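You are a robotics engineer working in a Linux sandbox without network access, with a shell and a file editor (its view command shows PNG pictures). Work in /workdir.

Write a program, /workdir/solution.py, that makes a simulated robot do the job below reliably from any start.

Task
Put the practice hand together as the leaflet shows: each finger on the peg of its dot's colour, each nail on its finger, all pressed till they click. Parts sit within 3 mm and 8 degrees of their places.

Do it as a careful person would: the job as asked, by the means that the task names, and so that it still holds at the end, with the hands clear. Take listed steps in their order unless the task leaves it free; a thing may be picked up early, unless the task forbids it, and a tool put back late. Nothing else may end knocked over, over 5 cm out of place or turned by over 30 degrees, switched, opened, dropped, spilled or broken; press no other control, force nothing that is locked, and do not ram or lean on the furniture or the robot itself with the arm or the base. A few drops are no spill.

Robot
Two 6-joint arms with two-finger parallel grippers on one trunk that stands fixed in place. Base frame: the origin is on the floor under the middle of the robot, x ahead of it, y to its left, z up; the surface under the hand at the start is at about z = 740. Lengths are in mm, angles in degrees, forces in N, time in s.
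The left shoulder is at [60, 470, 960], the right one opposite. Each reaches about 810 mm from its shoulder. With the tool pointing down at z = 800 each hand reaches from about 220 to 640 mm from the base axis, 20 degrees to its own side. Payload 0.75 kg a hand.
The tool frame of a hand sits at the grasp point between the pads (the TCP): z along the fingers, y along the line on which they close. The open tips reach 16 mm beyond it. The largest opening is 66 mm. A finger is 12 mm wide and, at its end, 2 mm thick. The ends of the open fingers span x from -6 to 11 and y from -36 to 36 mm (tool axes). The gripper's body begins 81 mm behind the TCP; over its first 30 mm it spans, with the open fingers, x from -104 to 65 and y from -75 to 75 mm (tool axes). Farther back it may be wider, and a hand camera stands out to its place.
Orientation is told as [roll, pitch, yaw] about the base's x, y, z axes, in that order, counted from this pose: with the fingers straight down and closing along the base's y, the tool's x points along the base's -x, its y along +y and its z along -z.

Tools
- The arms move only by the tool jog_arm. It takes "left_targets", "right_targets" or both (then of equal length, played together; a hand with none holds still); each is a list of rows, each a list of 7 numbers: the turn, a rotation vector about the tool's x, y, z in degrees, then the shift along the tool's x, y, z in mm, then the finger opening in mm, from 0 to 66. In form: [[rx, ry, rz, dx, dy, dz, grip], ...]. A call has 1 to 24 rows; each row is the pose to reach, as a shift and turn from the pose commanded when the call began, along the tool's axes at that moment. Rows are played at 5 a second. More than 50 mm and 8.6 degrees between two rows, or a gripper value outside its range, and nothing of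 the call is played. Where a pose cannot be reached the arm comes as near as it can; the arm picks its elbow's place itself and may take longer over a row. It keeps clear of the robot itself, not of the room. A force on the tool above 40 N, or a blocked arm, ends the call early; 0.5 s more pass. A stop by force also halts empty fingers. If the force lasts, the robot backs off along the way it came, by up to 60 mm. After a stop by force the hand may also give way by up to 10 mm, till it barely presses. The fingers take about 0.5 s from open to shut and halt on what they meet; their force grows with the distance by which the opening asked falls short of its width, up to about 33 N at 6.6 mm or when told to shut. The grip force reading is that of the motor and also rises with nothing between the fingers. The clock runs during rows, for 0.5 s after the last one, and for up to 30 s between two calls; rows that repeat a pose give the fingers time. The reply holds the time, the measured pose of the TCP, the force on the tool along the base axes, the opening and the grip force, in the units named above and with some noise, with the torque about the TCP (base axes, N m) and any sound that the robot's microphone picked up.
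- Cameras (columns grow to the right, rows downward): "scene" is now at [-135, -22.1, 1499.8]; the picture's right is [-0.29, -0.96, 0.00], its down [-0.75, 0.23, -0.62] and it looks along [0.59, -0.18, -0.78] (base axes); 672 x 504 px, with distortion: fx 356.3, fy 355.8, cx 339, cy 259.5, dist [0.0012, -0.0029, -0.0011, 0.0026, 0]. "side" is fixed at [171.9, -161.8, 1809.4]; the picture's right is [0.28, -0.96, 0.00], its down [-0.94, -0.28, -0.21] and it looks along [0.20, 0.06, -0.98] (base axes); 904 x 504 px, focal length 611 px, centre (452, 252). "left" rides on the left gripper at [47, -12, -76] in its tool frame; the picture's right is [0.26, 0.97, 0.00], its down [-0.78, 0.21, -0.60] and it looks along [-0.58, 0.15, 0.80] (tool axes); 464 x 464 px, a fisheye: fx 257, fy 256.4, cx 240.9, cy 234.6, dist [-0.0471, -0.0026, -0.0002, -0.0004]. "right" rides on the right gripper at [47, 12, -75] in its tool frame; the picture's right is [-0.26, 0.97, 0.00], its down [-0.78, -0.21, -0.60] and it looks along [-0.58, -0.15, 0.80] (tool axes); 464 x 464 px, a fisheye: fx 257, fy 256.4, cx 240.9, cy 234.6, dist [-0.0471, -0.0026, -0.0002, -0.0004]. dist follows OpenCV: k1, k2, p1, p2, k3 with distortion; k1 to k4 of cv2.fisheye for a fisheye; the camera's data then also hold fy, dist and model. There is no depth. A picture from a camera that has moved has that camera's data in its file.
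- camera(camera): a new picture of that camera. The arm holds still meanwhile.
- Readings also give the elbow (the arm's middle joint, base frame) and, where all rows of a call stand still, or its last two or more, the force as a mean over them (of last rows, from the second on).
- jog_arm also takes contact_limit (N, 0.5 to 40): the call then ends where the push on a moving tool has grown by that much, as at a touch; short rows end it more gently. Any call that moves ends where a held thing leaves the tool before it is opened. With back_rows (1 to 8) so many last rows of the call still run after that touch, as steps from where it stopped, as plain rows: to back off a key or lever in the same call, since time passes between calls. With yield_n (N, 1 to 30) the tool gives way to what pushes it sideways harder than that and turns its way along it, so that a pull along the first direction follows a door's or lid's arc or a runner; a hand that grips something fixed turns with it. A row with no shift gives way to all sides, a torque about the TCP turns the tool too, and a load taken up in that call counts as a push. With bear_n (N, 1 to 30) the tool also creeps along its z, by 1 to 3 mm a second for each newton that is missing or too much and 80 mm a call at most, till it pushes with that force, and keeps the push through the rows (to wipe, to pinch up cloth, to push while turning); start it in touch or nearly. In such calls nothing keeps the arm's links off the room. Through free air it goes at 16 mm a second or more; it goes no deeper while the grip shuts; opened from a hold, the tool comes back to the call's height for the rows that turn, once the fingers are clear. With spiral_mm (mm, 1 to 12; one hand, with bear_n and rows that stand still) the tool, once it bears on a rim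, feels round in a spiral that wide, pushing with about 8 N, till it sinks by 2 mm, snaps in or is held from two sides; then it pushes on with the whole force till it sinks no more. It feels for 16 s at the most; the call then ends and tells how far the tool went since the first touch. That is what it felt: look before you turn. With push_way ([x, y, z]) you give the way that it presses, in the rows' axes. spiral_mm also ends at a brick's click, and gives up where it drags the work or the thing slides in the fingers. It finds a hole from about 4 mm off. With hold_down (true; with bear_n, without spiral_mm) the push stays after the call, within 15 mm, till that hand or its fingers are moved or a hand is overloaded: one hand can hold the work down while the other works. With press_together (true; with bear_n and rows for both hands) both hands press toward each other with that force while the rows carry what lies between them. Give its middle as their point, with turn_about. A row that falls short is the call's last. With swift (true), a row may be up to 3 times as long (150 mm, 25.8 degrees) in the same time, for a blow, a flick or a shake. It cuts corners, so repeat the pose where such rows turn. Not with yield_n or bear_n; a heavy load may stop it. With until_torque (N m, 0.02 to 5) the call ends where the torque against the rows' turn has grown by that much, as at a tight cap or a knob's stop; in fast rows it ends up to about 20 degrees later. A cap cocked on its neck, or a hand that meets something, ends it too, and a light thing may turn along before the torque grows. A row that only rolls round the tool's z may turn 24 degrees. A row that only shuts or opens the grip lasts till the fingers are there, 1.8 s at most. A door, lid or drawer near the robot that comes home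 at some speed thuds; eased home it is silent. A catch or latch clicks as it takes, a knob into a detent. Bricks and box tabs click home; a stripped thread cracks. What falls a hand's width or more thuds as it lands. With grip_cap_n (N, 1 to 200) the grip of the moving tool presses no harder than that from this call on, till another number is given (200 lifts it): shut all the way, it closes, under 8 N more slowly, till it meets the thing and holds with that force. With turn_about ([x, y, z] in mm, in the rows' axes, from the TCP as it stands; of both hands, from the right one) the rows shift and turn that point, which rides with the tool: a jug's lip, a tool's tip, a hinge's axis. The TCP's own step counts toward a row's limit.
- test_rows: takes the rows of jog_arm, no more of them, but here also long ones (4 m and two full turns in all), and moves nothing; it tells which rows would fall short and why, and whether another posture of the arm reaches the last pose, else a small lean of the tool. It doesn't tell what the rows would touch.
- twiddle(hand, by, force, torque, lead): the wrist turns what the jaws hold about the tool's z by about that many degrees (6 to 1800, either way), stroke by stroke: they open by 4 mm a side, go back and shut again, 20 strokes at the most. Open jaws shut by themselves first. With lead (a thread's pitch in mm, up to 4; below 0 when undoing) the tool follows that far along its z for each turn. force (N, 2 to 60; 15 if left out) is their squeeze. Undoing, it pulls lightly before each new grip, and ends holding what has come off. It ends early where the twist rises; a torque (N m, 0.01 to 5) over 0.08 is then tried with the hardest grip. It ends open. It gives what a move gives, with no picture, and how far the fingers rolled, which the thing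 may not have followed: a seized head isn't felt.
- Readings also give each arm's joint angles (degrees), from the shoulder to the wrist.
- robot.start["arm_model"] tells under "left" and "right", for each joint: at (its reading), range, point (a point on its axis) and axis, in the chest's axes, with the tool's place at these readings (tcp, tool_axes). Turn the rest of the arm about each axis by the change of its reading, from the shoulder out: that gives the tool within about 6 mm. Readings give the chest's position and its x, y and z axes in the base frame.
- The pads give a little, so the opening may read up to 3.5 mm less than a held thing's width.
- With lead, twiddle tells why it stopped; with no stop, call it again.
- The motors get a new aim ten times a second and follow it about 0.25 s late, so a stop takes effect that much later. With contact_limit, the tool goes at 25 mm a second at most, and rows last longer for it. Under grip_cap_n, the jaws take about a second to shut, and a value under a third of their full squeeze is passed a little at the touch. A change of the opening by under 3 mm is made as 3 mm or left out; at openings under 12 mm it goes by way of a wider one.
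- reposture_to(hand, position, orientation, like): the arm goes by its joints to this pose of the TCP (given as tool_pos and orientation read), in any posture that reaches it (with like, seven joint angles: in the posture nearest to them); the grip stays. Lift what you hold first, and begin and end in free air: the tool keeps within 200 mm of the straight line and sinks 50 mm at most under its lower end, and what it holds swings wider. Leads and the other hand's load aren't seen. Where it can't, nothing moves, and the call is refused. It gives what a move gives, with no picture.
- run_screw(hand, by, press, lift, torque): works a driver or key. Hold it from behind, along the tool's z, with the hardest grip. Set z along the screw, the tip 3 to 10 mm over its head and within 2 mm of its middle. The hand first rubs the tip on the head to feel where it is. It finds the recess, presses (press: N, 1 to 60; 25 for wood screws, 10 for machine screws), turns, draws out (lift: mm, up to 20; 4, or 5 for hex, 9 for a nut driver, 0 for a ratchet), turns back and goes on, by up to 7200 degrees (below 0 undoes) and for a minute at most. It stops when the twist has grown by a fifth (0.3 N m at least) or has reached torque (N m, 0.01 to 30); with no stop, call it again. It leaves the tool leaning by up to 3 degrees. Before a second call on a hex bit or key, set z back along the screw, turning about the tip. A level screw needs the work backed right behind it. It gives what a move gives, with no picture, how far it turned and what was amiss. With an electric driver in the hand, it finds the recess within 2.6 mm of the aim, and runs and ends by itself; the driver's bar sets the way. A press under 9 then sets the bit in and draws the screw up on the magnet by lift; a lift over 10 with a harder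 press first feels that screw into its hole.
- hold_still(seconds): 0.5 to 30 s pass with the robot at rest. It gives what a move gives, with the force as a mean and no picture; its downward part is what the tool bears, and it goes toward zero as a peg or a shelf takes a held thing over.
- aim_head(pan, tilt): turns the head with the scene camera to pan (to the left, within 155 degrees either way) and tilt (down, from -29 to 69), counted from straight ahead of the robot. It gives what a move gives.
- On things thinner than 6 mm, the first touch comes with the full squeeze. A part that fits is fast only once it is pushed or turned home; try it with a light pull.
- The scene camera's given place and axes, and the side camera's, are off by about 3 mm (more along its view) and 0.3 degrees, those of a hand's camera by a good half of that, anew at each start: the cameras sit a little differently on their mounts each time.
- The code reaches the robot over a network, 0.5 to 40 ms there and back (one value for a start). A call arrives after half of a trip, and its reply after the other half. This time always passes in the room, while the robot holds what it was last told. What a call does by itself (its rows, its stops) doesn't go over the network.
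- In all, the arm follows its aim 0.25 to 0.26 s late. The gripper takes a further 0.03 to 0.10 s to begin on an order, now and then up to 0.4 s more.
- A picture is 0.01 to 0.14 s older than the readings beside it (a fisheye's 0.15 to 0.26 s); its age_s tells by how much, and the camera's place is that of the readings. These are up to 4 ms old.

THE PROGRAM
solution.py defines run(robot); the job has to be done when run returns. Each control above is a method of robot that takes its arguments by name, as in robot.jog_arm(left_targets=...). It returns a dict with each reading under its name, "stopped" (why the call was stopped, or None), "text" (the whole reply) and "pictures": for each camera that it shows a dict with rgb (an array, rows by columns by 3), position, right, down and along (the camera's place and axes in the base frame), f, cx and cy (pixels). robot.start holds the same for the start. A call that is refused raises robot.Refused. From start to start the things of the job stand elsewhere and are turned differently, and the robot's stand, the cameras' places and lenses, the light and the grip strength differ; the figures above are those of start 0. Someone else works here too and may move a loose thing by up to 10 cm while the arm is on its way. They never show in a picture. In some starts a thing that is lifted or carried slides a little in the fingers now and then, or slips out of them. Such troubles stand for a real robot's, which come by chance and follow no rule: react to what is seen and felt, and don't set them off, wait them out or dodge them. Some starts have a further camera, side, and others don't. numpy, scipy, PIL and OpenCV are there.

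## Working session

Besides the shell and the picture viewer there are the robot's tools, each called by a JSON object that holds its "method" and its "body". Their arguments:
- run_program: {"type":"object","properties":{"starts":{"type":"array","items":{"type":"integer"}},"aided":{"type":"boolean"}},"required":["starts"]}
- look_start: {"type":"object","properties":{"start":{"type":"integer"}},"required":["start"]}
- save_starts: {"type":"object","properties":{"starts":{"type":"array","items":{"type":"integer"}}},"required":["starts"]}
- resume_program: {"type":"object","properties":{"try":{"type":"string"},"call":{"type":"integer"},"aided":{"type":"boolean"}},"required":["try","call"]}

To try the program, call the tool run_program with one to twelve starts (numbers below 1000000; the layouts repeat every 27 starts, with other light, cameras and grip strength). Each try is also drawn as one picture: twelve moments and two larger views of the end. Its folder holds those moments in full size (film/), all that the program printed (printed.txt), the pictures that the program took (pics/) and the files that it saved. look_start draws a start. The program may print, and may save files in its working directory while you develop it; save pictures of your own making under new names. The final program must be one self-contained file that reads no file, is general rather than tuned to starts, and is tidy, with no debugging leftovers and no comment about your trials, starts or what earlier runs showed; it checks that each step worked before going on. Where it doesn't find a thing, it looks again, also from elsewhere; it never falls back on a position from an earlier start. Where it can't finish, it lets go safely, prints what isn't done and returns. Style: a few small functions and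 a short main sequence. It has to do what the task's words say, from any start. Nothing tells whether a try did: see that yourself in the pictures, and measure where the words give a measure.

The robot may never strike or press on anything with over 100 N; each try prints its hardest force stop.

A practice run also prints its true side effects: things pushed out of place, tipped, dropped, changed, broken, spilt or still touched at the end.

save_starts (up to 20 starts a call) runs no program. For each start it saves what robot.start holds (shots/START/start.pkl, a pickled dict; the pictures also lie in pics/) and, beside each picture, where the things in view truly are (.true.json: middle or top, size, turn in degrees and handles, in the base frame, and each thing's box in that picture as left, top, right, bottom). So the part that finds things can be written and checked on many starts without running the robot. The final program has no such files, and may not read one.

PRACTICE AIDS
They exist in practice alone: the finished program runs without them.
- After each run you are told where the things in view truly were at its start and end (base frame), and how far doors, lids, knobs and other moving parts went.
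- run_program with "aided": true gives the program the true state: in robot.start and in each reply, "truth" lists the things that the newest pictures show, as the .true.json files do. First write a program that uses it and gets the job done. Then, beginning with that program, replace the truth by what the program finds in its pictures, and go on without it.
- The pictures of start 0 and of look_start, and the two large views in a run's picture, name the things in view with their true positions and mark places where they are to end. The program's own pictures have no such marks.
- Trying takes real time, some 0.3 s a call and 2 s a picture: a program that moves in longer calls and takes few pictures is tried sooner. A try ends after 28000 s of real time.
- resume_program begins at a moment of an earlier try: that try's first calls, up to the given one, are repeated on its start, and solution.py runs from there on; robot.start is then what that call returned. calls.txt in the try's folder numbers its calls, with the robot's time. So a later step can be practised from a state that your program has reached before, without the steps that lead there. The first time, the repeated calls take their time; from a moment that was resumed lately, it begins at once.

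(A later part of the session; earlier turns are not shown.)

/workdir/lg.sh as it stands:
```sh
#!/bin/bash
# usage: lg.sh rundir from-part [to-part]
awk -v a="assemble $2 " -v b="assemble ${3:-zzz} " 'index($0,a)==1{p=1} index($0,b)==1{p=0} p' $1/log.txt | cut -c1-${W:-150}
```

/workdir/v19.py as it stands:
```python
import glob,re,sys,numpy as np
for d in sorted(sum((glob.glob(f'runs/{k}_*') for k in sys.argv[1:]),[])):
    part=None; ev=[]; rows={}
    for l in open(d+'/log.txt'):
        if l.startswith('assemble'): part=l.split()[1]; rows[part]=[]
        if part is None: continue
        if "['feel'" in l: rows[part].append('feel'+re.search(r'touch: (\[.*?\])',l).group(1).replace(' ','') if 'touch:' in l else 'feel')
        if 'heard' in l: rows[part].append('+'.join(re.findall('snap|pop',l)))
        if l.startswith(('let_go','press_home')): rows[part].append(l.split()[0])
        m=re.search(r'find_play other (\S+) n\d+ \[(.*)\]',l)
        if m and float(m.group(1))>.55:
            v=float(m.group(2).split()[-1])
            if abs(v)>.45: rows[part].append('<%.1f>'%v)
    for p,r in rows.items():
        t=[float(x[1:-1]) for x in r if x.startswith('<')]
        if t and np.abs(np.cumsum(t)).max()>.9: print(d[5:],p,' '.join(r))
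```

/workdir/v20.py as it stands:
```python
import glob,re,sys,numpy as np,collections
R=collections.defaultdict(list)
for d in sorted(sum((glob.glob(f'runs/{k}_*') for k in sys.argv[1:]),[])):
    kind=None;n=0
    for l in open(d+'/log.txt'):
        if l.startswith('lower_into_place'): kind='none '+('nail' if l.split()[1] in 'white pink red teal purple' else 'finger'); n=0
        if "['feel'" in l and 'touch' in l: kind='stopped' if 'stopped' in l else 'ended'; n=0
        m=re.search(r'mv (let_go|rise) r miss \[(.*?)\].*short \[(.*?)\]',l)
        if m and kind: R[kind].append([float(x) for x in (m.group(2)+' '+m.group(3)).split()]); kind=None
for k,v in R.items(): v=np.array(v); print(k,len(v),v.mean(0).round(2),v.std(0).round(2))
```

```bash
cd /workdir && W=175 ./lg.sh runs/049_start2028 red teal | grep -vE ' mv |find_hand|rectangle|find_holder|survey' | sed -n 18,75p; echo ......; tail -32 runs/049_start2028/log.txt | grep -vE ' mv |find_hand' | cut -c1-170
```

```text
      miss [ 0.14  0.52  9.35  0.06 -0.41 -0.67] hold [-1.17  0.33 -1.32 -0.12  0.81  0.35]
   [147] sight red 1.00 n38 [-0.08 -0.02 -0.09 -0.04  1.06 -0.05]
   [147] find_play other 0.89 n53 [ 0.14 -0.08  0.02  0.    0.01 -0.53]
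      miss [ 0.3  -0.31  1.   -0.16  1.08  0.17] hold [-1.07  0.35 -1.26 -0.08 -0.25  0.4 ]
let_go right call 706 clock 1293.5 real 1345
press_home red call 708 clock 1297.5 real 1349
       712 ['move', 'move'] [471.9, -249.8, 787.2] F [-0.2, -0.8, 3.6] w 0.0 ['heard: pop']
       713 ['press', 'press_home'] [472.2, -249.6, 786.8] F [-1.9, -0.9, 14.3] w 0.0 
       714 ['press', 'press_home'] [472.4, -249.6, 786.7] F [0.1, -0.8, 20.3] w 0.0 ['heard: snap']
       715 ['press', 'press_home'] [472.5, -249.8, 787.3] F [-1.3, -0.4, 2.3] w 0.0 
is_in_place red call 716 clock 1310.9 real 1364
   [148] find_play other 0.89 n54 [ 0.01 -0.06  0.   -0.    0.   -0.36]
   [148] is_in_place red 0.98 n42 [ 0.12 -0.41  0.71 -0.02 -0.23  0.38]
   -> True clicks 7 of 8 askew [-0.26  0.41] [('red false nail', [470.0, -249.0, 765.0], -88.0, 0), ('practice hand base', [470.0, -352.0, 766.0], -89.0, 0)]
RESULT turning red -3
pinch call 718 clock 1312.7 real 1366
let_go right call 725 clock 1325.8 real 1379
is_in_place red call 727 clock 1329.6 real 1382
   [150] find_play other 0.84 n61 [-0.01 -0.    0.   -0.    0.    0.99]
   [150] is_in_place red 1.00 n42 [ 0.09  0.56  0.46 -0.06 -0.16 -1.17]
   -> True clicks 7 of 8 askew [-0.9  1.4] [('red false nail', [468.0, -250.0, 765.0], -89.0, 0), ('practice hand base', [468.0, -353.0, 766.0], -89.0, 0)]
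is_in_place red call 729 clock 1331.3 real 1384
   [151] find_play other 0.96 n54 [-0.03 -0.05 -0.   -0.   -0.   -0.71]
   [151] is_in_place red 1.00 n42 [ 0.07  0.15  0.58 -0.04 -0.16 -0.28]
   -> True clicks 7 of 8 askew [-0.5   0.77] [('red false nail', [468.0, -250.0, 765.0], -89.0, 0), ('practice hand base', [468.0, -353.0, 766.0], -89.0, 0)]
press_home red call 731 clock 1332.9 real 1386
       735 ['move', 'move'] [468.9, -251.8, 787.3] F [0.4, -0.2, 6.1] w 0.0 ['heard: pop']
       736 ['press', 'press_home'] [469.0, -251.7, 787.0] F [-0.3, -1.0, 13.9] w 0.0 
       737 ['press', 'press_home'] [469.1, -251.6, 786.6] F [-1.5, -1.7, 20.8] w 0.0 ['heard: snap']
       738 ['press', 'press_home'] [468.9, -251.6, 787.4] F [-0.7, -0.5, 5.8] w 0.0 
is_in_place thumb call 739 clock 1348.1 real 1404
   [152] is_in_place thumb 0.85 n78 [ 0.04 -0.42 -0.05 -0.27  0.22  0.48]
   [152] find_play other 0.87 n78 [ 0.06 -0.39  0.01  0.01  0.    0.56]
   -> True clicks 7 of 8 askew [0.29 1.17] [('practice thumb', [482.0, -273.0, 762.0], -89.0, 0), ('practice hand base', [468.0, -353.0, 766.0], -89.0, 0)]
press_home thumb call 741 clock 1349.6 real 1405
       750 ['press', 'press_home'] [490.2, -283.7, 786.8] F [-0.4, 0.0, 8.2] w 0.0 
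       751 ['press', 'press_home'] [490.3, -283.7, 786.7] F [-1.1, -0.6, 14.2] w 0.0 
       752 ['press', 'press_home'] [490.4, -283.7, 786.5] F [1.2, -0.2, 21.5] w 0.0 
       753 ['press', 'press_home'] [490.4, -283.6, 786.3] F [-0.8, -0.6, 24.3] w 0.0 
       754 ['press', 'press_home'] [490.5, -283.8, 786.1] F [-0.6, -0.1, 29.5] w 0.0 
       755 ['press', 'press_home'] [490.6, -283.8, 785.9] F [2.9, 0.6, 37.3] w 0.0 
       756 ['press', 'press_home'] [489.1, -284.8, 787.2] F [-1.3, -1.4, 1.9] w 0.0 ['stopped in row 3 (right hand): the force on the tool passed its limit at 45 N (the readin
       757 ['relax', 'press'] [489.3, -284.7, 787.2] F [2.9, 2.2, 0.2] w 0.0 
       758 ['press', 'press_home'] [489.2, -284.8, 787.2] F [3.8, 1.9, -0.5] w 0.0 
is_in_place index call 759 clock 1378.3 real 1439
   [153] is_in_place index 0.86 n93 [ 0.37 -0.46 -0.53 -0.57 -0.15  0.92]
   [153] find_play other 0.82 n95 [ 0.02 -0.4  -0.    0.    0.    1.15]
   -> True clicks 7 of 8 askew [0.4 1.6] [('practice index finger', [417.0, -318.0, 762.0], -88.0, 0), ('practice hand base', [468.0, -353.0, 766.0], -89.0, 0)]
press_home index call 761 clock 1381.3 real 1442
       768 ['press', 'press_home'] [438.7, -322.2, 786.7] F [-2.2, -1.3, 9.8] w 0.0 
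       769 ['press', 'press_home'] [438.8, -322.3, 786.5] F [-2.7, -1.0, 17.2] w 0.0 
       770 ['press', 'press_home'] [438.9, -322.3, 786.3] F [-3.1, -1.3, 23.2] w 0.0 
       771 ['press', 'press_home'] [438.9, -322.1, 786.2] F [0.6, -0.9, 28.7] w 0.0 
       772 ['press', 'press_home'] [438.9, -322.0, 786.0] F [0.6, -0.1, 35.5] w 0.0 
       773 ['press', 'press_home'] [438.9, -322.1, 785.8] F [-0.6, -0.6, 38.7] w 0.0 
       774 ['press', 'press_home'] [438.7, -322.7, 786.8] F [0.2, 0.1, -0.1] w 0.0 ['stopped in row 2 (right hand): the force on the tool passed its limit at 42 N (the reading
       775 ['relax', 'press'] [438.7, -322.7, 786.9] F [0.2, -0.1, -1.2] w 0.0 
       776 ['press', 'press_home'] [438.5, -322.8, 787.0] F [-0.9, 0.7, -0.9] w 0.0 
......
       977 ['open', 'pinch'] [471.1, -251.3, 776.9] F [-2.2, -2.2, -0.6] w 18.2 ['heard: pop']
let_go right call 977 clock 1754.9 real 1715
       978 ['open', 'let_go'] [472.0, -250.4, 777.5] F [-1.2, -0.6, -0.1] w 26.2 ['heard: snap']
is_in_place red call 979 clock 1758.9 real 1718
   [183] find_play other 0.95 n63 [-0.05  0.04 -0.    0.    0.   -2.17]
   [183] is_in_place red 1.00 n42 [ 0.56 -0.07  0.54 -0.01 -0.12  0.89]
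   -> True clicks 9 of 10 askew [ 1.   -1.55] [('red false nail', [471.0, -251.0, 765.0], -89.0, 0), ('practice hand base', [470.0, -354.0, 766.0], -88.0, 0)]
is_in_place red call 981 clock 1760.4 real 1719
   [184] find_play other 0.94 n54 [ 0.06 -0.03  0.   -0.    0.   -0.12]
   [184] is_in_place red 1.00 n42 [ 0.64 -0.02  0.72 -0.03 -0.26  0.4 ]
   -> True clicks 9 of 10 askew [ 1.04 -1.62] [('red false nail', [471.0, -251.0, 765.0], -89.0, 0), ('practice hand base', [470.0, -354.0, 766.0], -88.0, 0)]
press_home red call 983 clock 1762.2 real 1721
       987 ['press', 'press_home'] [473.0, -251.4, 786.8] F [-3.0, -1.6, 12.1] w 0.0 
       988 ['press', 'press_home'] [473.0, -251.5, 786.8] F [0.0, -0.8, 18.5] w 0.0 
       989 ['press', 'press_home'] [472.8, -251.4, 785.4] F [-2.7, -1.9, 23.3] w 0.0 ['heard: snap']
       990 ['press', 'press_home'] [472.6, -251.6, 786.2] F [-1.4, -0.9, -1.2] w 0.0 
clear_away purple call 991 clock 1776.6 real 1732
```

```bash
cd /workdir && sed -n '/^RESULT turning white/,/^assemble pink/p' runs/049_start2000/log.txt | grep -vE ' mv |find_hand' | cut -c1-170; python3 v20.py 049; python3 v19.py 049 | head -20
```

```text
RESULT turning white -3
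pinch call 407 clock 771.0 real 821
       416 ['open', 'pinch'] [374.3, -148.0, 776.8] F [1.4, 3.2, 0.0] w 15.3 ['heard: pop']
let_go right call 416 clock 789.1 real 836
is_in_place white call 418 clock 792.9 real 838
   [87] find_play other 0.89 n66 [ 0.07  0.    0.01  0.    0.   -1.  ]
   [87] is_in_place white 1.00 n39 [-0.45  0.23  0.63 -0.06 -0.33 -1.4 ]
   -> True clicks 5 of 6 askew [ 1.45 -1.32] [('white false nail', [366.0, -143.0, 764.0], -93.0, 1), ('practice hand base', [470.0, -151.0, 766.0], -90.0, 0)]
pinch call 420 clock 794.6 real 841
let_go right call 430 clock 814.6 real 857
is_in_place white call 432 clock 818.5 real 860
   [89] find_play other 0.82 n71 [ 0.09 -0.06  0.01  0.    0.    1.39]
   [89] is_in_place white 1.00 n39 [-0.38  0.24  0.57 -0.08 -0.32 -1.52]
   -> True clicks 5 of 6 askew [-0.14  0.13] [('white false nail', [366.0, -145.0, 764.0], -91.0, 1), ('practice hand base', [470.0, -151.0, 766.0], -90.0, 0)]
is_in_place white call 434 clock 820.2 real 862
   [90] find_play other 0.89 n66 [ 0.07 -0.08  0.01  0.    0.   -0.09]
   [90] is_in_place white 1.00 n39 [-0.34  0.2   0.56 -0.06 -0.32 -1.42]
   -> True clicks 5 of 6 askew [-0.13  0.12] [('white false nail', [366.0, -145.0, 764.0], -91.0, 1), ('practice hand base', [470.0, -151.0, 766.0], -90.0, 0)]
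press_home white call 436 clock 822.0 real 864
       441 ['press', 'press_home'] [375.5, -149.3, 784.8] F [-2.9, -3.9, 13.3] w 0.0 
       442 ['press', 'press_home'] [375.7, -149.4, 784.8] F [-3.5, -3.7, 17.5] w 0.0 
       443 ['press', 'press_home'] [375.8, -149.4, 784.8] F [-2.2, -3.8, 25.2] w 0.0 
       444 ['press', 'press_home'] [375.7, -149.4, 784.7] F [-0.9, -1.1, 31.9] w 0.0 
       445 ['press', 'press_home'] [375.7, -149.5, 784.7] F [-2.0, -1.8, 35.6] w 0.0 
       446 ['press', 'press_home'] [375.8, -149.0, 784.8] F [0.6, 0.6, 0.1] w 0.0 ['stopped in row 3 (right hand): the force on the tool passed its limit at 41 N (the rea
       447 ['relax', 'press'] [375.2, -149.6, 785.1] F [-0.5, -0.9, 0.0] w 0.0 
       448 ['press', 'press_home'] [375.2, -149.9, 785.2] F [0.3, -0.1, -0.5] w 0.0 
is_in_place middle call 449 clock 843.3 real 887
   [91] is_in_place middle 1.00 n111 [ 0.25 -0.29  0.13  0.04  0.24 -0.15]
   [91] find_play other 1.00 n111 [ 0.24 -0.24  0.02  0.01  0.01 -0.08]
   -> True clicks 5 of 6 askew [0.04 0.14] [('practice middle finger', [406.0, -148.0, 763.0], -89.0, 1), ('practice hand base', [470.0, -151.0, 766.0], -90.0, 0)]
press_home middle call 451 clock 845.5 real 890
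       456 ['press', 'press_home'] [438.1, -152.7, 786.2] F [-4.2, -3.3, 14.3] w 0.0 
       457 ['press', 'press_home'] [437.9, -152.9, 785.4] F [-1.4, -1.6, 18.3] w 0.0 ['heard: snap']
       458 ['press', 'press_home'] [437.7, -152.7, 785.3] F [-0.4, 0.4, 2.8] w 0.0 
assemble pink call 459 clock 860.6 real 904
none finger 30 [ 0.21  0.31  0.16 -0.01 -0.    0.05 -0.02  0.02  0.03] [0.78 0.71 1.21 0.03 0.17 0.15 0.1  0.22 0.13]
stopped 11 [ 0.47  0.28  1.    0.02  0.09  0.08 -0.02 -0.08  0.09] [0.85 0.72 0.99 0.05 0.19 0.22 0.1  0.28 0.17]
none nail 18 [ 0.24  0.29  0.07  0.   -0.    0.04 -0.06  0.05  0.11] [0.63 0.5  0.96 0.05 0.14 0.28 0.11 0.27 0.22]
ended 3 [ 0.59  0.63  0.71  0.03  0.12 -0.01 -0.07  0.14  0.15] [1.18 0.97 1.15 0.03 0.17 0.04 0.05 0.2  0.1 ]
049_start2000 white feel[1.0,0.0,-5.5] let_go press_home snap pop let_go <-1.0> let_go <1.4> press_home press_home snap
049_start2000 pink feel[0.8,-0.9,-5.5] let_go press_home snap pop let_go <-1.3> press_home <1.9> press_home snap
049_start2027 red <0.6> <-0.6> let_go press_home snap let_go <1.2>
049_start2028 pink let_go press_home snap pop let_go snap <2.0> let_go <-0.7>
049_start2028 red <-0.5> pop let_go snap <-2.2> press_home snap
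```

```bash
cd /workdir && wc -l *.py | head -30 && cat build.sh && cat h_job.py
```

```text
   294 a_geo.py
   181 b_see.py
    52 ba.py
   235 c_arm.py
    36 cam.py
   101 d_find.py
   130 dev.py
   157 e_bench.py
    12 ed.py
   162 f_look.py
   108 fit.py
   187 g_take.py
   211 h_job.py
    32 kin.py
    30 lib0.py
   114 model.py
     8 off.py
     6 ov.py
   748 proto.py
    14 sheet.py
    27 shots.py
     8 sl.py
  1667 solution.py
     8 st.py
    19 t1.py
    46 t10.py
    28 t2.py
    14 t3.py
    23 t4.py
    18 t5.py
#!/bin/bash
cat a_geo.py b_see.py c_arm.py d_find.py e_bench.py f_look.py g_take.py h_job.py "$@" > solution.py
python3 -c "import solution"
# ----------------------------------------------------------- fitting the parts

def sight(bench, name, span=0):
    """Look at the held part and at its seat: the part's shift and turn from there."""
    arm = bench.right
    view = arm.look()
    doubt = (3, .7, 1.5, 1.5, 3, 1) if name in FINGERS else (3, 1, .6, 1, 3, 1)
    pose, share = view.fit(SHAPES[name], arm.pose @ arm.hold, doubt, (10, 6, 4, 3, 2, 2))
    if share < .55:
        raise Trouble("it is not where it was in the jaws")
    arm.hold = inv(arm.pose) @ pose
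    view.hiding += moved(SHAPES[name], pose, 3)
    find_hand(bench, view, span)
    if name in NAILS:
        find_play(bench, view, NAILS[name][0])
    return untwist(inv(bench.seat(name)) @ pose)


def lower_into_place(bench, name):
    """Bring the held part over its seat by sight, then lower it till its peg or tab is well in."""
    arm = bench.right
    hover, steps, inside = (6.5, (4.5, 2.5, 1), 2.6) if name in FINGERS else (9.5, (6, 3.5, 1), 4.2)

    def tool(height):
        return twist(z=height) @ bench.seat(name) @ inv(arm.hold)

    def gap():
        return arm.pose[2, 3] - tool(0)[2, 3]

    bench.travel(arm, arm.drawn_in(tool(42)))
    sight(bench, name, 14)
    arm.move(arm.drawn_in(tool(24)), last=.3)
    sight(bench, name)
    arm.creep(tool(hover + 4), 1)
    sight(bench, name)
    for _ in range(12):
        arm.creep(tool(hover), .4)
        miss = sight(bench, name)
        if norm(miss[:2]) < 1 and abs(miss[5]) < 1:
            for height in steps:
                if gap() < height + 4.5:
                    arm.move(tool(height), .3, .15, touching=True)
            if gap() > inside and name in FINGERS:
                arm.press([6])
            elif gap() > inside:
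                arm.feel()
            miss = sight(bench, name)
            if miss[2] < inside and norm(miss[:2]) < 2.5:
                return
            arm.rise(hover + 1 - miss[2])
    raise Trouble("it does not go into its seat")


def let_go(arm):
    arm.hold = None
    arm.open(arm.width + 8)
    arm.move(twist(z=20) @ arm.pose, .6, .3)


def press_home(bench, name):
    """Press on a part with the tips of the shut jaws."""
    arm = bench.right
    tool = bench.seat(name) @ (grip_at(-ROOT_TO_PEG, 17.5) if name in FINGERS else grip_at(-1, 4))
    arm.open(0)
    if arm.width > 3:
        raise Trouble("the jaws do not shut")
    arm.creep(twist(z=4) @ tool, .8)
    arm.move(tool, .3, .15, touching=True)
    arm.press((8, 14, 20, 26, 32, 38, 52))
    arm.rise(8)


def is_in_place(bench, name):
    """Look down on a part's seat, and note whether the part is there."""
    arm = bench.use(bench.right)
    arm.grip = 50
    over = arm.drawn_in(bench.seat(name) @ grip_at(-25, 40))
    if norm(over[:2, 3] - arm.pose[:2, 3]) > 45:
        bench.travel(arm, over)
    else:
        arm.move(over)
    view = arm.look()
    jaws = view.hiding
    view.hiding = jaws + moved(SHAPES[name], bench.seat(name), 3)
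    find_hand(bench, view, 6)
    if name in NAILS:
        find_play(bench, view, NAILS[name][0])
    view.hiding = jaws + [piece for nail in bench.mounted if nail in NAILS and nail != name
                          for piece in moved(SHAPES[nail], bench.seat(nail), 3)]
    pose, share = view.fit(SHAPES[name], bench.seat(name), (2, 2, 1, 1, 1, 3))
    miss = untwist(inv(bench.seat(name)) @ pose)
    colour, point = (FINGERS[name][4], DOT) if name in FINGERS else (name, NAIL_TOP)
    close = norm(miss[:3] * (1, 1, .7)) < 2.8 and norm(miss[3:]) < 7
    if not (share > .55 and close and view.shows(colour, place(pose, point))):
        bench.mounted.pop(name, None)
        return False
    bench.mounted[name] = inv(bench.base) @ bench.seat(name)
    if name in FINGERS:
        find_play(bench, view, name)
    return True


def pinch(bench, seat):
    """Shut the jaws on a finger's end over a given place on the base, which draws it there."""
    arm, tool = bench.right, seat @ grip_at(-1, -6)
    arm.grip = 28
    arm.creep(twist(z=16) @ bench.base @ tool, 1)
    find_hand(bench, arm.look())
    if arm.creep(bench.base @ tool, .35) < 1.5:
        arm.open(0)
    let_go(arm)


def straighten(bench, nail):
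    """If a nail's finger sits askew on its peg, turn it back."""
    for _ in range(3):
        if norm((bench.mounted[nail] - SEATS[nail])[:3, 3]) > 1.4:
            pinch(bench, SEATS[nail])
            if not is_in_place(bench, nail):
                raise Trouble("it did not stay in its seat")


def click_home(bench, name, due):
    """Press till the clicks that are due have been heard: this part first, then any that may have come loose."""
    under = [NAILS[name][0]] if name in NAILS else []
    for part in [name, *under, *(other for other in bench.mounted if other not in (name, *under))]:
        if bench.link.clicks < due and is_in_place(bench, part):
            press_home(bench, part)
    return bench.link.clicks >= due


# ----------------------------------------------------------------- the job

def back_off(bench):
    """Lift any hand that is low down straight up."""
    for arm in (bench.right, bench.left):
        if arm.pose[2, 3] < CRUISE:
            arm.relax()
            arm.play([arm.joints_for(arm.drawn_in(twist(z=30) @ arm.pose)) + arm.lead(arm.q)])


def is_well_held(arm, name):
    """Whether the jaws hold a part about as it has to be held for fitting."""
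    if arm.hold is None:
        return False
    off = untwist(arm.hold @ FITTING[name].shut)
    return norm(off[:3] / ((8, 8, 5) if name in FINGERS else (5, 5, 3))) < 1 and norm(off[3:]) < 10


def put_on(bench, name, due, regrip):
    """Fetch a part unless it is in the jaws already, set it on its seat and press it."""
    if regrip or not is_well_held(bench.right, name):
        empty_hands(bench, name)
        fetch(bench, name)
    bench.last_seen[name] = middle_of(name, bench.seat(name))
    lower_into_place(bench, name)
    let_go(bench.right)
    if bench.link.clicks < due:
        press_home(bench, name)


def assemble(bench, name):
    """Fetch a part, fit it and press it home; after any trouble look afresh and try again."""
    due = bench.link.clicks + 1
    for attempt in range(8):
        try:
            bench.attempt = attempt
            if attempt:
                back_off(bench)
            if attempt or name in FINGERS:
                bench.survey()
            may_be_there = (attempt or name in bench.mounted) and bench.right.hold is None and bench.left.hold is None
            if not (may_be_there and is_in_place(bench, name)):
                put_on(bench, name, due, regrip=attempt % 2 == 0)
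                if not is_in_place(bench, name):
                    raise Trouble("it did not stay in its seat")
            if name in NAILS:
                straighten(bench, name)
            return click_home(bench, name, due)
        except Trouble as trouble:
            print("%s: %s" % (name, trouble))
            if isinstance(trouble, Slip):
                bench.last_seen[name] = trouble.where
    return False


def clear_away(bench, name):
    """Lay down what is held and take both hands clear; whether that worked."""
    for _ in range(3):
        try:
            back_off(bench)
            empty_hands(bench, name)
            bench.park(bench.right)
            bench.park(bench.left)
            return True
        except Trouble as trouble:
            print("clearing away: %s" % trouble)
    return False


def run(robot):
    """Fit the parts in the leaflet's order; any that fail get a second turn."""
    bench, undone = Bench(robot), list(SHAPES)
    for name in 2 * undone:
        if name in undone and (name in FINGERS or NAILS[name][0] in bench.mounted):
            if assemble(bench, name):
                undone.remove(name)
            elif not clear_away(bench, name):
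                break
    clear_away(bench, name)
    print("not done: " + ", ".join(undone) if undone else "all ten parts are in place and have clicked")
```

```bash
cd /workdir && cat c_arm.py && cat dev.py
```

```text
# ------------------------------------------------------------------ moving

class Link:
    """The robot's controls. It counts the parts heard to click in, less those heard to come loose."""

    def __init__(self, robot):
        self.robot, self.start, self.clicks = robot, robot.start, 0

    def call(self, control, **arguments):
        """Use a control and listen; its reply."""
        try:
            reply = getattr(self.robot, control)(**arguments)
        except self.robot.Refused as refusal:
            raise Trouble("refused: %s" % refusal)
        sounds = " ".join(line for line in reply["text"].splitlines() if line.startswith("heard"))
        self.clicks += sounds.count("snap") - sounds.count("pop")
        return reply

    def picture(self, camera):
        return View(self.call("camera", camera=camera)["pictures"][camera])


class Arm:
    """One arm: its kinematics, the errors of its joint readings and the slack of its joints."""

    JOINTS = [0, 1, 3, 4, 5, 6]  # the readings of the joints that move
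    STIFFNESS = np.array([260, 260, 315, 85, 85, 85]) * 1000 * np.radians(1) ** 2  # N mm for a degree squared

    def __init__(self, link, name):
        self.link, self.name = link, name
        start, model = link.start, link.start["arm_model"][name]
        chest = frame(start["chest axes"], start["chest position"])
        self.zero = np.array(model["at"])[self.JOINTS]
        self.limits = np.array(model["range"])[self.JOINTS].T
        self.points = place(chest, model["point"])[self.JOINTS]
        self.axes = unit(np.array(model["axis"])[self.JOINTS] @ chest[:3, :3].T)
        self.home = chest @ frame(model["tool_axes"], model["tcp"])
        self.shoulder = self.points[1]
        self.read(start)
        self.aim, self.grip = self.q, 66.0
        self.mount = inv(self.forward(self.q)) @ View(start["pictures"][name]).pose
        self.offset, self.trim, self.slack = np.zeros(6), np.zeros(6), np.array([.13, .1, .03, .13, .2, .13])
        self.hold = None  # the pose of a held part in the tool frame
        self.calibrated = False
        self.relax()

    def forward(self, q, slopes=False):
        """The tool's pose at these joint angles; with slopes, also how it changes with each."""
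        pose, points, axes = np.eye(4), [], []
        for point, axis, angle in zip(self.points, self.axes, q - self.zero):
            points.append(place(pose, point))
            axes.append(pose[:3, :3] @ axis)
            turn = twist(*point, *axis * angle)
            turn[:3, 3] = place(turn, -point)
            pose = pose @ turn
        pose = pose @ self.home
        if slopes:
            return pose, np.c_[np.radians(np.cross(axes, pose[:3, 3] - points)), axes].T
        return pose

    def solve(self, goal, q=None):
        """Joint angles for a pose; without a first guess, those of the elbow-up posture."""
        if q is None:
            wrist = place(goal, (0, 0, -200)) - self.shoulder
            bearing = np.degrees(np.arctan2(wrist[1], wrist[0])) * self.axes[0, 2]
            q = np.array([bearing, 20, 80, 0, 80, wrap(bearing - heading(goal @ DOWN) * self.axes[0, 2])])
        scale = np.array([1, 1, 1, 3.5, 3.5, 3.5])
        for _ in range(40):
            pose, slope = self.forward(q, True)
            error = np.r_[goal[:3, 3] - pose[:3, 3], untwist(goal @ inv(pose))[3:]] * scale
            if norm(error) < 1e-3:
                break
            slope = slope * scale[:, None]
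            step = np.linalg.solve(slope.T @ slope + 1e-3 * np.eye(6), slope.T @ error)
            q = q + step * min(1, 20 / np.abs(step).max())
        return q

    def read(self, reply):
        self.reply = reply
        pose = twist(*reply[self.name + "_tool_pos"])
        pose[:3, :3] = Rotation.from_euler("xyz", reply[self.name + "_orientation"], degrees=True).as_matrix()
        self.q = self.solve(pose @ DOWN, np.array(reply[self.name + "_joint angles"])[self.JOINTS])
        self.width = reply[self.name + "_gripper_width"]
        self.force = np.array(reply[self.name + "_force"])

    @property
    def pose(self):
        """Where the tool truly is."""
        return self.forward(self.q + self.offset)

    def play(self, aims, rest=1):
        """Send the motors through these joint angles, the tool going straight from one to the next."""
        path, last = [], self.aim
        for aim in aims:
            a, b = self.forward(last)[:3, 3], self.forward(aim)[:3, 3]
            turn = max(norm(self.forward(q, True)[1][3:] @ (aim - last)) for q in np.linspace(last, aim, 3))
            count = int(max(norm(b - a) / 46, turn / 8)) + 1
            for share in np.arange(1, count + 1) / count:
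                path.append(self.forward(last + (aim - last) * share))
                path[-1][:3, 3] = a + (b - a) * share
            last = aim
        path += path[-1:] * rest
        for k in range(0, len(path), 24):
            poses, origin = path[k:k + 24], inv(self.forward(self.aim))
            if not self.jog([np.roll(untwist(origin @ pose), 3) for pose in poses]):
                return False
            self.aim = self.solve(poses[-1], self.q)
        return True

    def jog(self, rows, **options):
        """Play rows; whether they ran to their end."""
        targets = [[*map(float, row), float(self.grip)] for row in rows]
        self.read(self.link.call("jog_arm", **{self.name + "_targets": targets}, **options))
        stopped = self.reply["stopped"]
        if stopped or options:
            self.aim = self.q
            self.relax()
        if self.hold is not None and self.width < 3:
            self.hold = None
            raise Slip(self.pose[:2, 3])
        return not stopped

    def stretch(self, pose):
        """The distance from the shoulder to the wrist."""
        return norm(pose[..., :3, 3] - 200 * pose[..., :3, 2] - self.shoulder, axis=-1)

    def reaches(self, pose, stretch=STRETCH):
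        """Whether a pose lies comfortably inside the arm's range."""
        if not 200 < self.stretch(pose) < stretch:
            return False
        q = self.solve(pose)
        return (norm(untwist(inv(pose) @ self.forward(q))) < .1 and q[4] > 20 and abs(q[3]) < 70
                and (np.abs(q - self.limits) > (5, 3, 5, 10, 10, 15)).all() and (q == q.clip(*self.limits)).all())

    def drawn_in(self, pose):
        """A pose, brought nearer to the shoulder if it is out of reach."""
        out = place(pose, (0, 0, -200)) - self.shoulder
        excess = max(0, norm(out[:2]) - np.sqrt(STRETCH ** 2 - out[2] ** 2))
        return twist(*-unit(out[:2]) * excess) @ pose

    def joints_for(self, goal):
        """The joint readings at which the tool truly has this pose."""
        near = norm(untwist(inv(self.pose) @ goal)[3:]) < 20 and norm(self.pose[:3, 3] - goal[:3, 3]) < 100
        q = self.solve(goal, self.q + self.offset if near else None)
        if norm(untwist(inv(goal) @ self.forward(q))) > .1 or q[2] < 8:
            raise Trouble("a pose is out of reach")
        return q - self.offset

    def bearing(self, q, force):
        """The turn of each motor's aim that adds an upward force at the tool."""
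        return self.forward(q, True)[1][2] * force / self.STIFFNESS

    def lead(self, q, way=0):
        """How far the motors have to aim beyond the joints to bear the arm, and to move each joint a given way."""
        sag = self.bearing(q, 10.6) * (1, 1, 1, .3, .3, .3)
        return sag + self.trim + way * (self.slack + .62 * np.abs(sag))

    def move(self, goal, pace=99.0, last=1.0, via=(), touching=False):
        """Go straight to a pose, taking up the joints' slack first; pace and last step in degrees a row."""
        stations = [self.q] + [self.joints_for(pose) for pose in via]
        start, q = stations[-1], self.joints_for(goal)
        way = np.clip((q - start) / .1, -1, 1)
        aims = [station + self.lead(station) for station in stations[1:] for _ in range(2)]
        taut = start + self.lead(start, way)
        aims += list(np.linspace(aims[-1] if via else self.aim, taut, 4 if pace < 2 else 2)[1:])
        total = left = np.abs(q - start).max() + 1e-6
        while left > 0:
            left = max(0, left - min(pace, max(last, .45 * left)))
            station = q - (q - start) * left / total
            aims.append(station + self.lead(station, way))
        if not self.play(aims):
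            raise Trouble("the %s arm met something" % self.name)
        if last < 1 and not touching:
            self.learn(np.clip(q - self.q, -1.5, 1.5) * (np.abs(q - start) > .1), way)

    def learn(self, short, way):
        """Adjust the motors' lead to how far the joints fell short; the more briskly, the farther that is."""
        fine, most = short.clip(-.5, .5), np.array([1, 1.3, 1, 3, 2, 3])
        self.trim = np.clip(self.trim + .2 * fine + .6 * (short - fine), -most, most)
        self.slack = np.clip(self.slack + .15 * way * fine, -.2, .5)

    def creep(self, goal, within=.5):
        """Move slowly, again and again, till the jaws' tips are where they should be; how far off they stay."""
        for allowance in (1, 1, 1, 1, 1.5, 2, 2, 2.5, 2.5, 3, 3, 3, None):
            miss = norm((place(self.pose, (0, 0, TIP_Z)) - place(goal, (0, 0, TIP_Z))) * (1, 1, .6))
            if not allowance or miss < within * allowance and norm(untwist(inv(goal) @ self.pose)[3:]) < 1:
                return miss
            self.move(goal, .6, .12)

    def press(self, forces):
        """Push straight down, harder and harder, till something clicks."""
        start, clicks = self.aim, self.link.clicks
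        for force in forces:
            steady = self.play([start + self.bearing(self.q, less - force) for less in (3, 0)], 2)
            if self.link.clicks > clicks or not steady:
                break
        self.play([self.q + self.lead(self.q)])

    def feel(self):
        """Bear down lightly and feel round for a hole."""
        self.jog(np.zeros((3, 6)), bear_n=7, spiral_mm=3)

    def relax(self):
        """Aim the motors at where the arm is."""
        aim = self.q + self.lead(self.q)
        pose = self.forward(aim) @ DOWN
        turn = Rotation.from_matrix(pose[:3, :3]).as_euler("xyz", degrees=True)
        self.read(self.link.call("reposture_to", hand=self.name, position=pose[:3, 3].tolist(),
                                 orientation=turn.tolist(), like=list(self.reply[self.name + "_joint angles"])))
        self.aim = aim

    def rise(self, height):
        self.move(twist(z=height) @ self.pose, .6, .2, touching=True)

    def open(self, width):
        self.grip = width
        if not self.jog(np.zeros((4, 6))):
            raise Trouble("the jaws met something")

    def look(self):
        """A picture from this hand's camera."""
        view = self.link.picture(self.name)
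        view.pose = self.pose @ self.mount
        view.hiding = moved(jaw_shape(self.width), self.pose)
        return view

    def find_jaws(self):
        """Correct the camera's place on the hand by where its picture shows the jaws."""
        view = self.look()
        view.hiding = []
        tool, share = view.fit(jaw_shape(self.width, -GREY), self.pose, (2, 2, 2, .1, .1, .1), (14, 10, 6, 3, 2))
        if share > .5:
            self.mount = inv(tool) @ view.pose




import pickle, time, sys, traceback
np.set_printoptions(precision=2, suppress=True, linewidth=200)
LOG = []; STATE = dict(bench=None, calls=0, t0=time.time())
def overlay(view, items, s=2):
    im = cv2.resize(np.clip(view.image, 0, 255).astype(np.uint8)[..., ::-1], None, fx=s, fy=s, interpolation=cv2.INTER_CUBIC)
    for pixels in items:
        for u in pixels:
            cv2.circle(im, tuple(int(v) for v in ((u + .5) * s - .5) * 16), 12, (0, 255, 255), -1, cv2.LINE_AA, 4)
    return np.ascontiguousarray(im[::-1, ::-1]) if view.fisheye else im
def log(*a):
    print(*a, file=STATE['file']); STATE['file'].flush()
def eul(p): return np.r_[p[:3, 3], Rotation.from_matrix(p[:3, :3]).as_euler('xyz', degrees=True)].round(1)
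def shape_name(shape):
    return 'base' if shape[0] is BASE[0] else next((n for n, s in SHAPES.items() if s is shape), 'other')
_fit = View.fit
def fit(self, shape, guess, doubt, reaches=(6, 4, 3, 2, 2)):
    pose, share = _fit(self, shape, guess, doubt, reaches)
    who = sys._getframe(1).f_code.co_name
    if who in ('weigh', 'read_dot'): return pose, share
    note(self, who, shape, guess, pose, share)
    return pose, share
def note(self, who, shape, guess, pose, share):
    if not hasattr(self, 'number'):
        self.number = len(LOG); self.marks = []
        LOG.append(dict(tag=who, view={k: v for k, v in self.__dict__.items() if k not in ('hiding', 'marks', 'image')}, fits=[], mounted=dict(STATE['bench'].mounted) if STATE['bench'] else {}, tool=getattr(self, 'tool', None)))
        LOG[-1]['view']['image'] = np.clip(self.image.round(), 0, 255).astype(np.uint8)
    e = LOG[self.number]
    e['fits'].append((who, shape_name(shape), guess, pose, share))
    px = self.outline(shape, pose)[1]
    if share > .3: self.marks.append(px)
    cv2.imwrite(f"ov_{self.number:03d}_{e['tag']}.jpg", overlay(self, self.marks))
    log(f'   [{self.number}] {who} {shape_name(shape)} {share:.2f} n{len(px)}', untwist(inv(guess) @ pose))
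View.fit = fit
_read_dot = read_dot
def read_dot(bench, view, spot):
    name, pose = _read_dot(bench, view, spot)
    if name: note(view, 'read_dot', SHAPES[name], pose, pose, .99)
    return name, pose
_look_at = Bench.look_at
def look_at(self, spot, *a):
    v = _look_at(self, spot, *a); log('  look_at', spot, v.tool[0]); note(v, 'look', [Piece([oblong(3, 3, 0)], GREY)], twist(*spot, TABLE), twist(*spot, TABLE), .5); STATE['view'] = v; return v
Bench.look_at = look_at
_examine = examine
def examine(bench, name, fits, *a):
    log('   fits', [(round(f[0]), round(bank(f[2] @ f[1]))) for f in sorted(fits, key=first)[::-1][:4]])
    r = _examine(bench, name, fits, *a)
    if r is not None: note(STATE['view'], 'examine', loose_shape(name), r, r, STATE['view'].agreement(loose_shape(name), r).mean())
    return r
_look = Arm.look
def look(self):
    v = _look(self); v.tool = (self.name, self.pose, self.width, self.q, self.offset, self.mount); return v
Arm.look = look
_rect = rectangle
def rectangle(*a):
    r = _rect(*a); log('   rectangle', a[1], round(r[0], 2), untwist(r[1])); return r
_move = Arm.move
def move(self, goal, *a, **k):
    q0, aim0 = self.q, self.aim
    _move(self, goal, *a, **k)
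    if STATE.get('moves', True):
        log('         mv', sys._getframe(1).f_code.co_name, self.name[0], 'miss', place(self.pose, (0, 0, TIP_Z)) - place(goal, (0, 0, TIP_Z)), 'st', round(self.stretch(goal)), 'want', (self.joints_for(goal) - q0)[:3], 'short', (self.joints_for(goal) - self.q), 'trim', self.trim, 'slack', self.slack)
Arm.move = move
_call = Link.call
def call(self, control, **kw):
    r = _call(self, control, **kw)
    STATE['calls'] += 1; STATE['clock'] = r.get('clock', STATE.get('clock'))
    if r.get('truth'): STATE['truth'] = r['truth']
    f = sys._getframe(1); chain = []
    while f and len(chain) < 5: chain.append(f.f_code.co_name); f = f.f_back
    extra = [l for l in r['text'].split('\n') if not l.startswith(('left_', 'right_', 'chest', 'head ', 'clock', 'right joints', 'left joints', 'stops so')) and l.strip() and 'picture' not in l]
    if extra and control != 'camera' or 'heard' in r['text'] or 'press' in chain or 'feel' in chain:
        n = 'left' if 'left_targets' in kw else 'right'
        log('      ', STATE['calls'], [c for c in chain if c not in ('jog', 'play', 'g')][:2], r.get(n + '_tool_pos'), 'F', r.get(n + '_force'), 'w', r.get(n + '_gripper_width'), [e[:100] for e in extra] or '')
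    return r
Link.call = call
_sight = sight
def sight(*a):
    r = _sight(*a); log('      miss', r, 'hold', untwist(inv(a[0].right.hold) @ DOWN @ twist(-PAD_X, 0, -TIP_Z))); return r
_terr = Trouble.__init__
def terr(self, *a): _terr(self, *a); log('TROUBLE', *a, 'call', STATE['calls'])
Trouble.__init__ = terr
def traced(f):
    def g(*a, **k):
        names = [x for x in a if isinstance(x, str)] + [x.name for x in a if isinstance(x, Arm)]
        b = STATE['bench']
        log(f.__name__, *names, 'call', STATE['calls'], 'clock', STATE.get('clock'), 'real', round(time.time() - STATE['t0']))
        if f.__name__ == 'assemble' and not STATE.get('resumed'): checkpoint(a[1])
        r = f(*a, **k)
        if f.__name__ == 'plan_relay': log('   plan', r[0].name, 'cost %.1f' % r[1].cost, 'tool', eul(a[2] @ r[1].open @ DOWN), 'open', r[1].opening, 'release', eul(r[3] @ DOWN), 'lie', eul(r[3] @ inv(r[1].shut)))
        if f.__name__ in ('locate', 'examine'): log('   at', r if r is None else eul(r), [(t['centre'], t['yaw'], t['tilt']) for t in STATE.get('truth', []) if a[1] in t['name']])
        if f.__name__ == 'take_hold': log('   width', a[0].width, 'off', untwist(a[0].hold @ a[2].shut))
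        if f.__name__ == 'is_in_place':
            log('   ->', r, 'clicks', b.link.clicks, 'of', len(b.mounted), 'askew', untwist(inv(SEATS[a[1]]) @ b.mounted.get(a[1], SEATS[a[1]]))[[1, 5]], [(t['name'], t['centre'], t['yaw'], t['tilt']) for t in STATE.get('truth', []) if a[1] in t['name'] or 'base' in t['name']])
        return r
    g.__name__ = f.__name__
    return g
def checkpoint(name):
    import os
    if os.path.exists(f'state_{name}.pkl'): name += '2'
    b = STATE['bench']
    d = {k: v for k, v in b.__dict__.items() if k not in ('link', 'right', 'left')} | dict(overview=None)
    arms = {n: {k: v for k, v in getattr(b, n).__dict__.items() if k not in ('link', 'reply')} for n in ('right', 'left')}
    pickle.dump((d, arms, STATE['calls'], b.link.clicks), open(f'state_{name}.pkl', 'wb'))
def revive(robot, path):
    d, arms, STATE['calls'], clicks = pickle.load(open(path, 'rb'))
    b = Bench.__new__(Bench); b.__dict__.update(d); b.link = Link(robot); b.link.clicks = clicks
    for n, s in arms.items():
        A = Arm.__new__(Arm); A.__dict__.update(s); A.link = b.link; A.reply = robot.start; setattr(b, n, A)
        if 'lead' in s: del A.lead; A.trim, A.slack = np.zeros(6), np.array([.13, .1, .03, .13, .2, .13]); A.hold = None; A.read(robot.start); A.relax()
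    if not hasattr(b, 'random'): b.random, b.attempt, b.overview, b.last_seen, b.loose = np.random.default_rng(0), 0, None, {}, []
    STATE['bench'] = b
    return b
for _n in 'locate examine take_hold pick_up plan_relay fetch take_from_holder lower_into_place let_go press_home is_in_place assemble put_down clear_away pinch'.split():
    if _n in globals(): globals()[_n] = traced(globals()[_n])
Bench.calibrate = traced(Bench.calibrate)
_init = Bench.__init__
def init(self, robot):
    _init(self, robot); STATE['bench'] = self
Bench.__init__ = init
_run = run
def run(robot):
    STATE['file'] = open('log.txt', 'w')
    try:
        (main if 'main' in globals() else _run)(robot)
    except BaseException:
        log(traceback.format_exc()); raise
    finally:
        pickle.dump(LOG, open('log.pkl', 'wb'))
```

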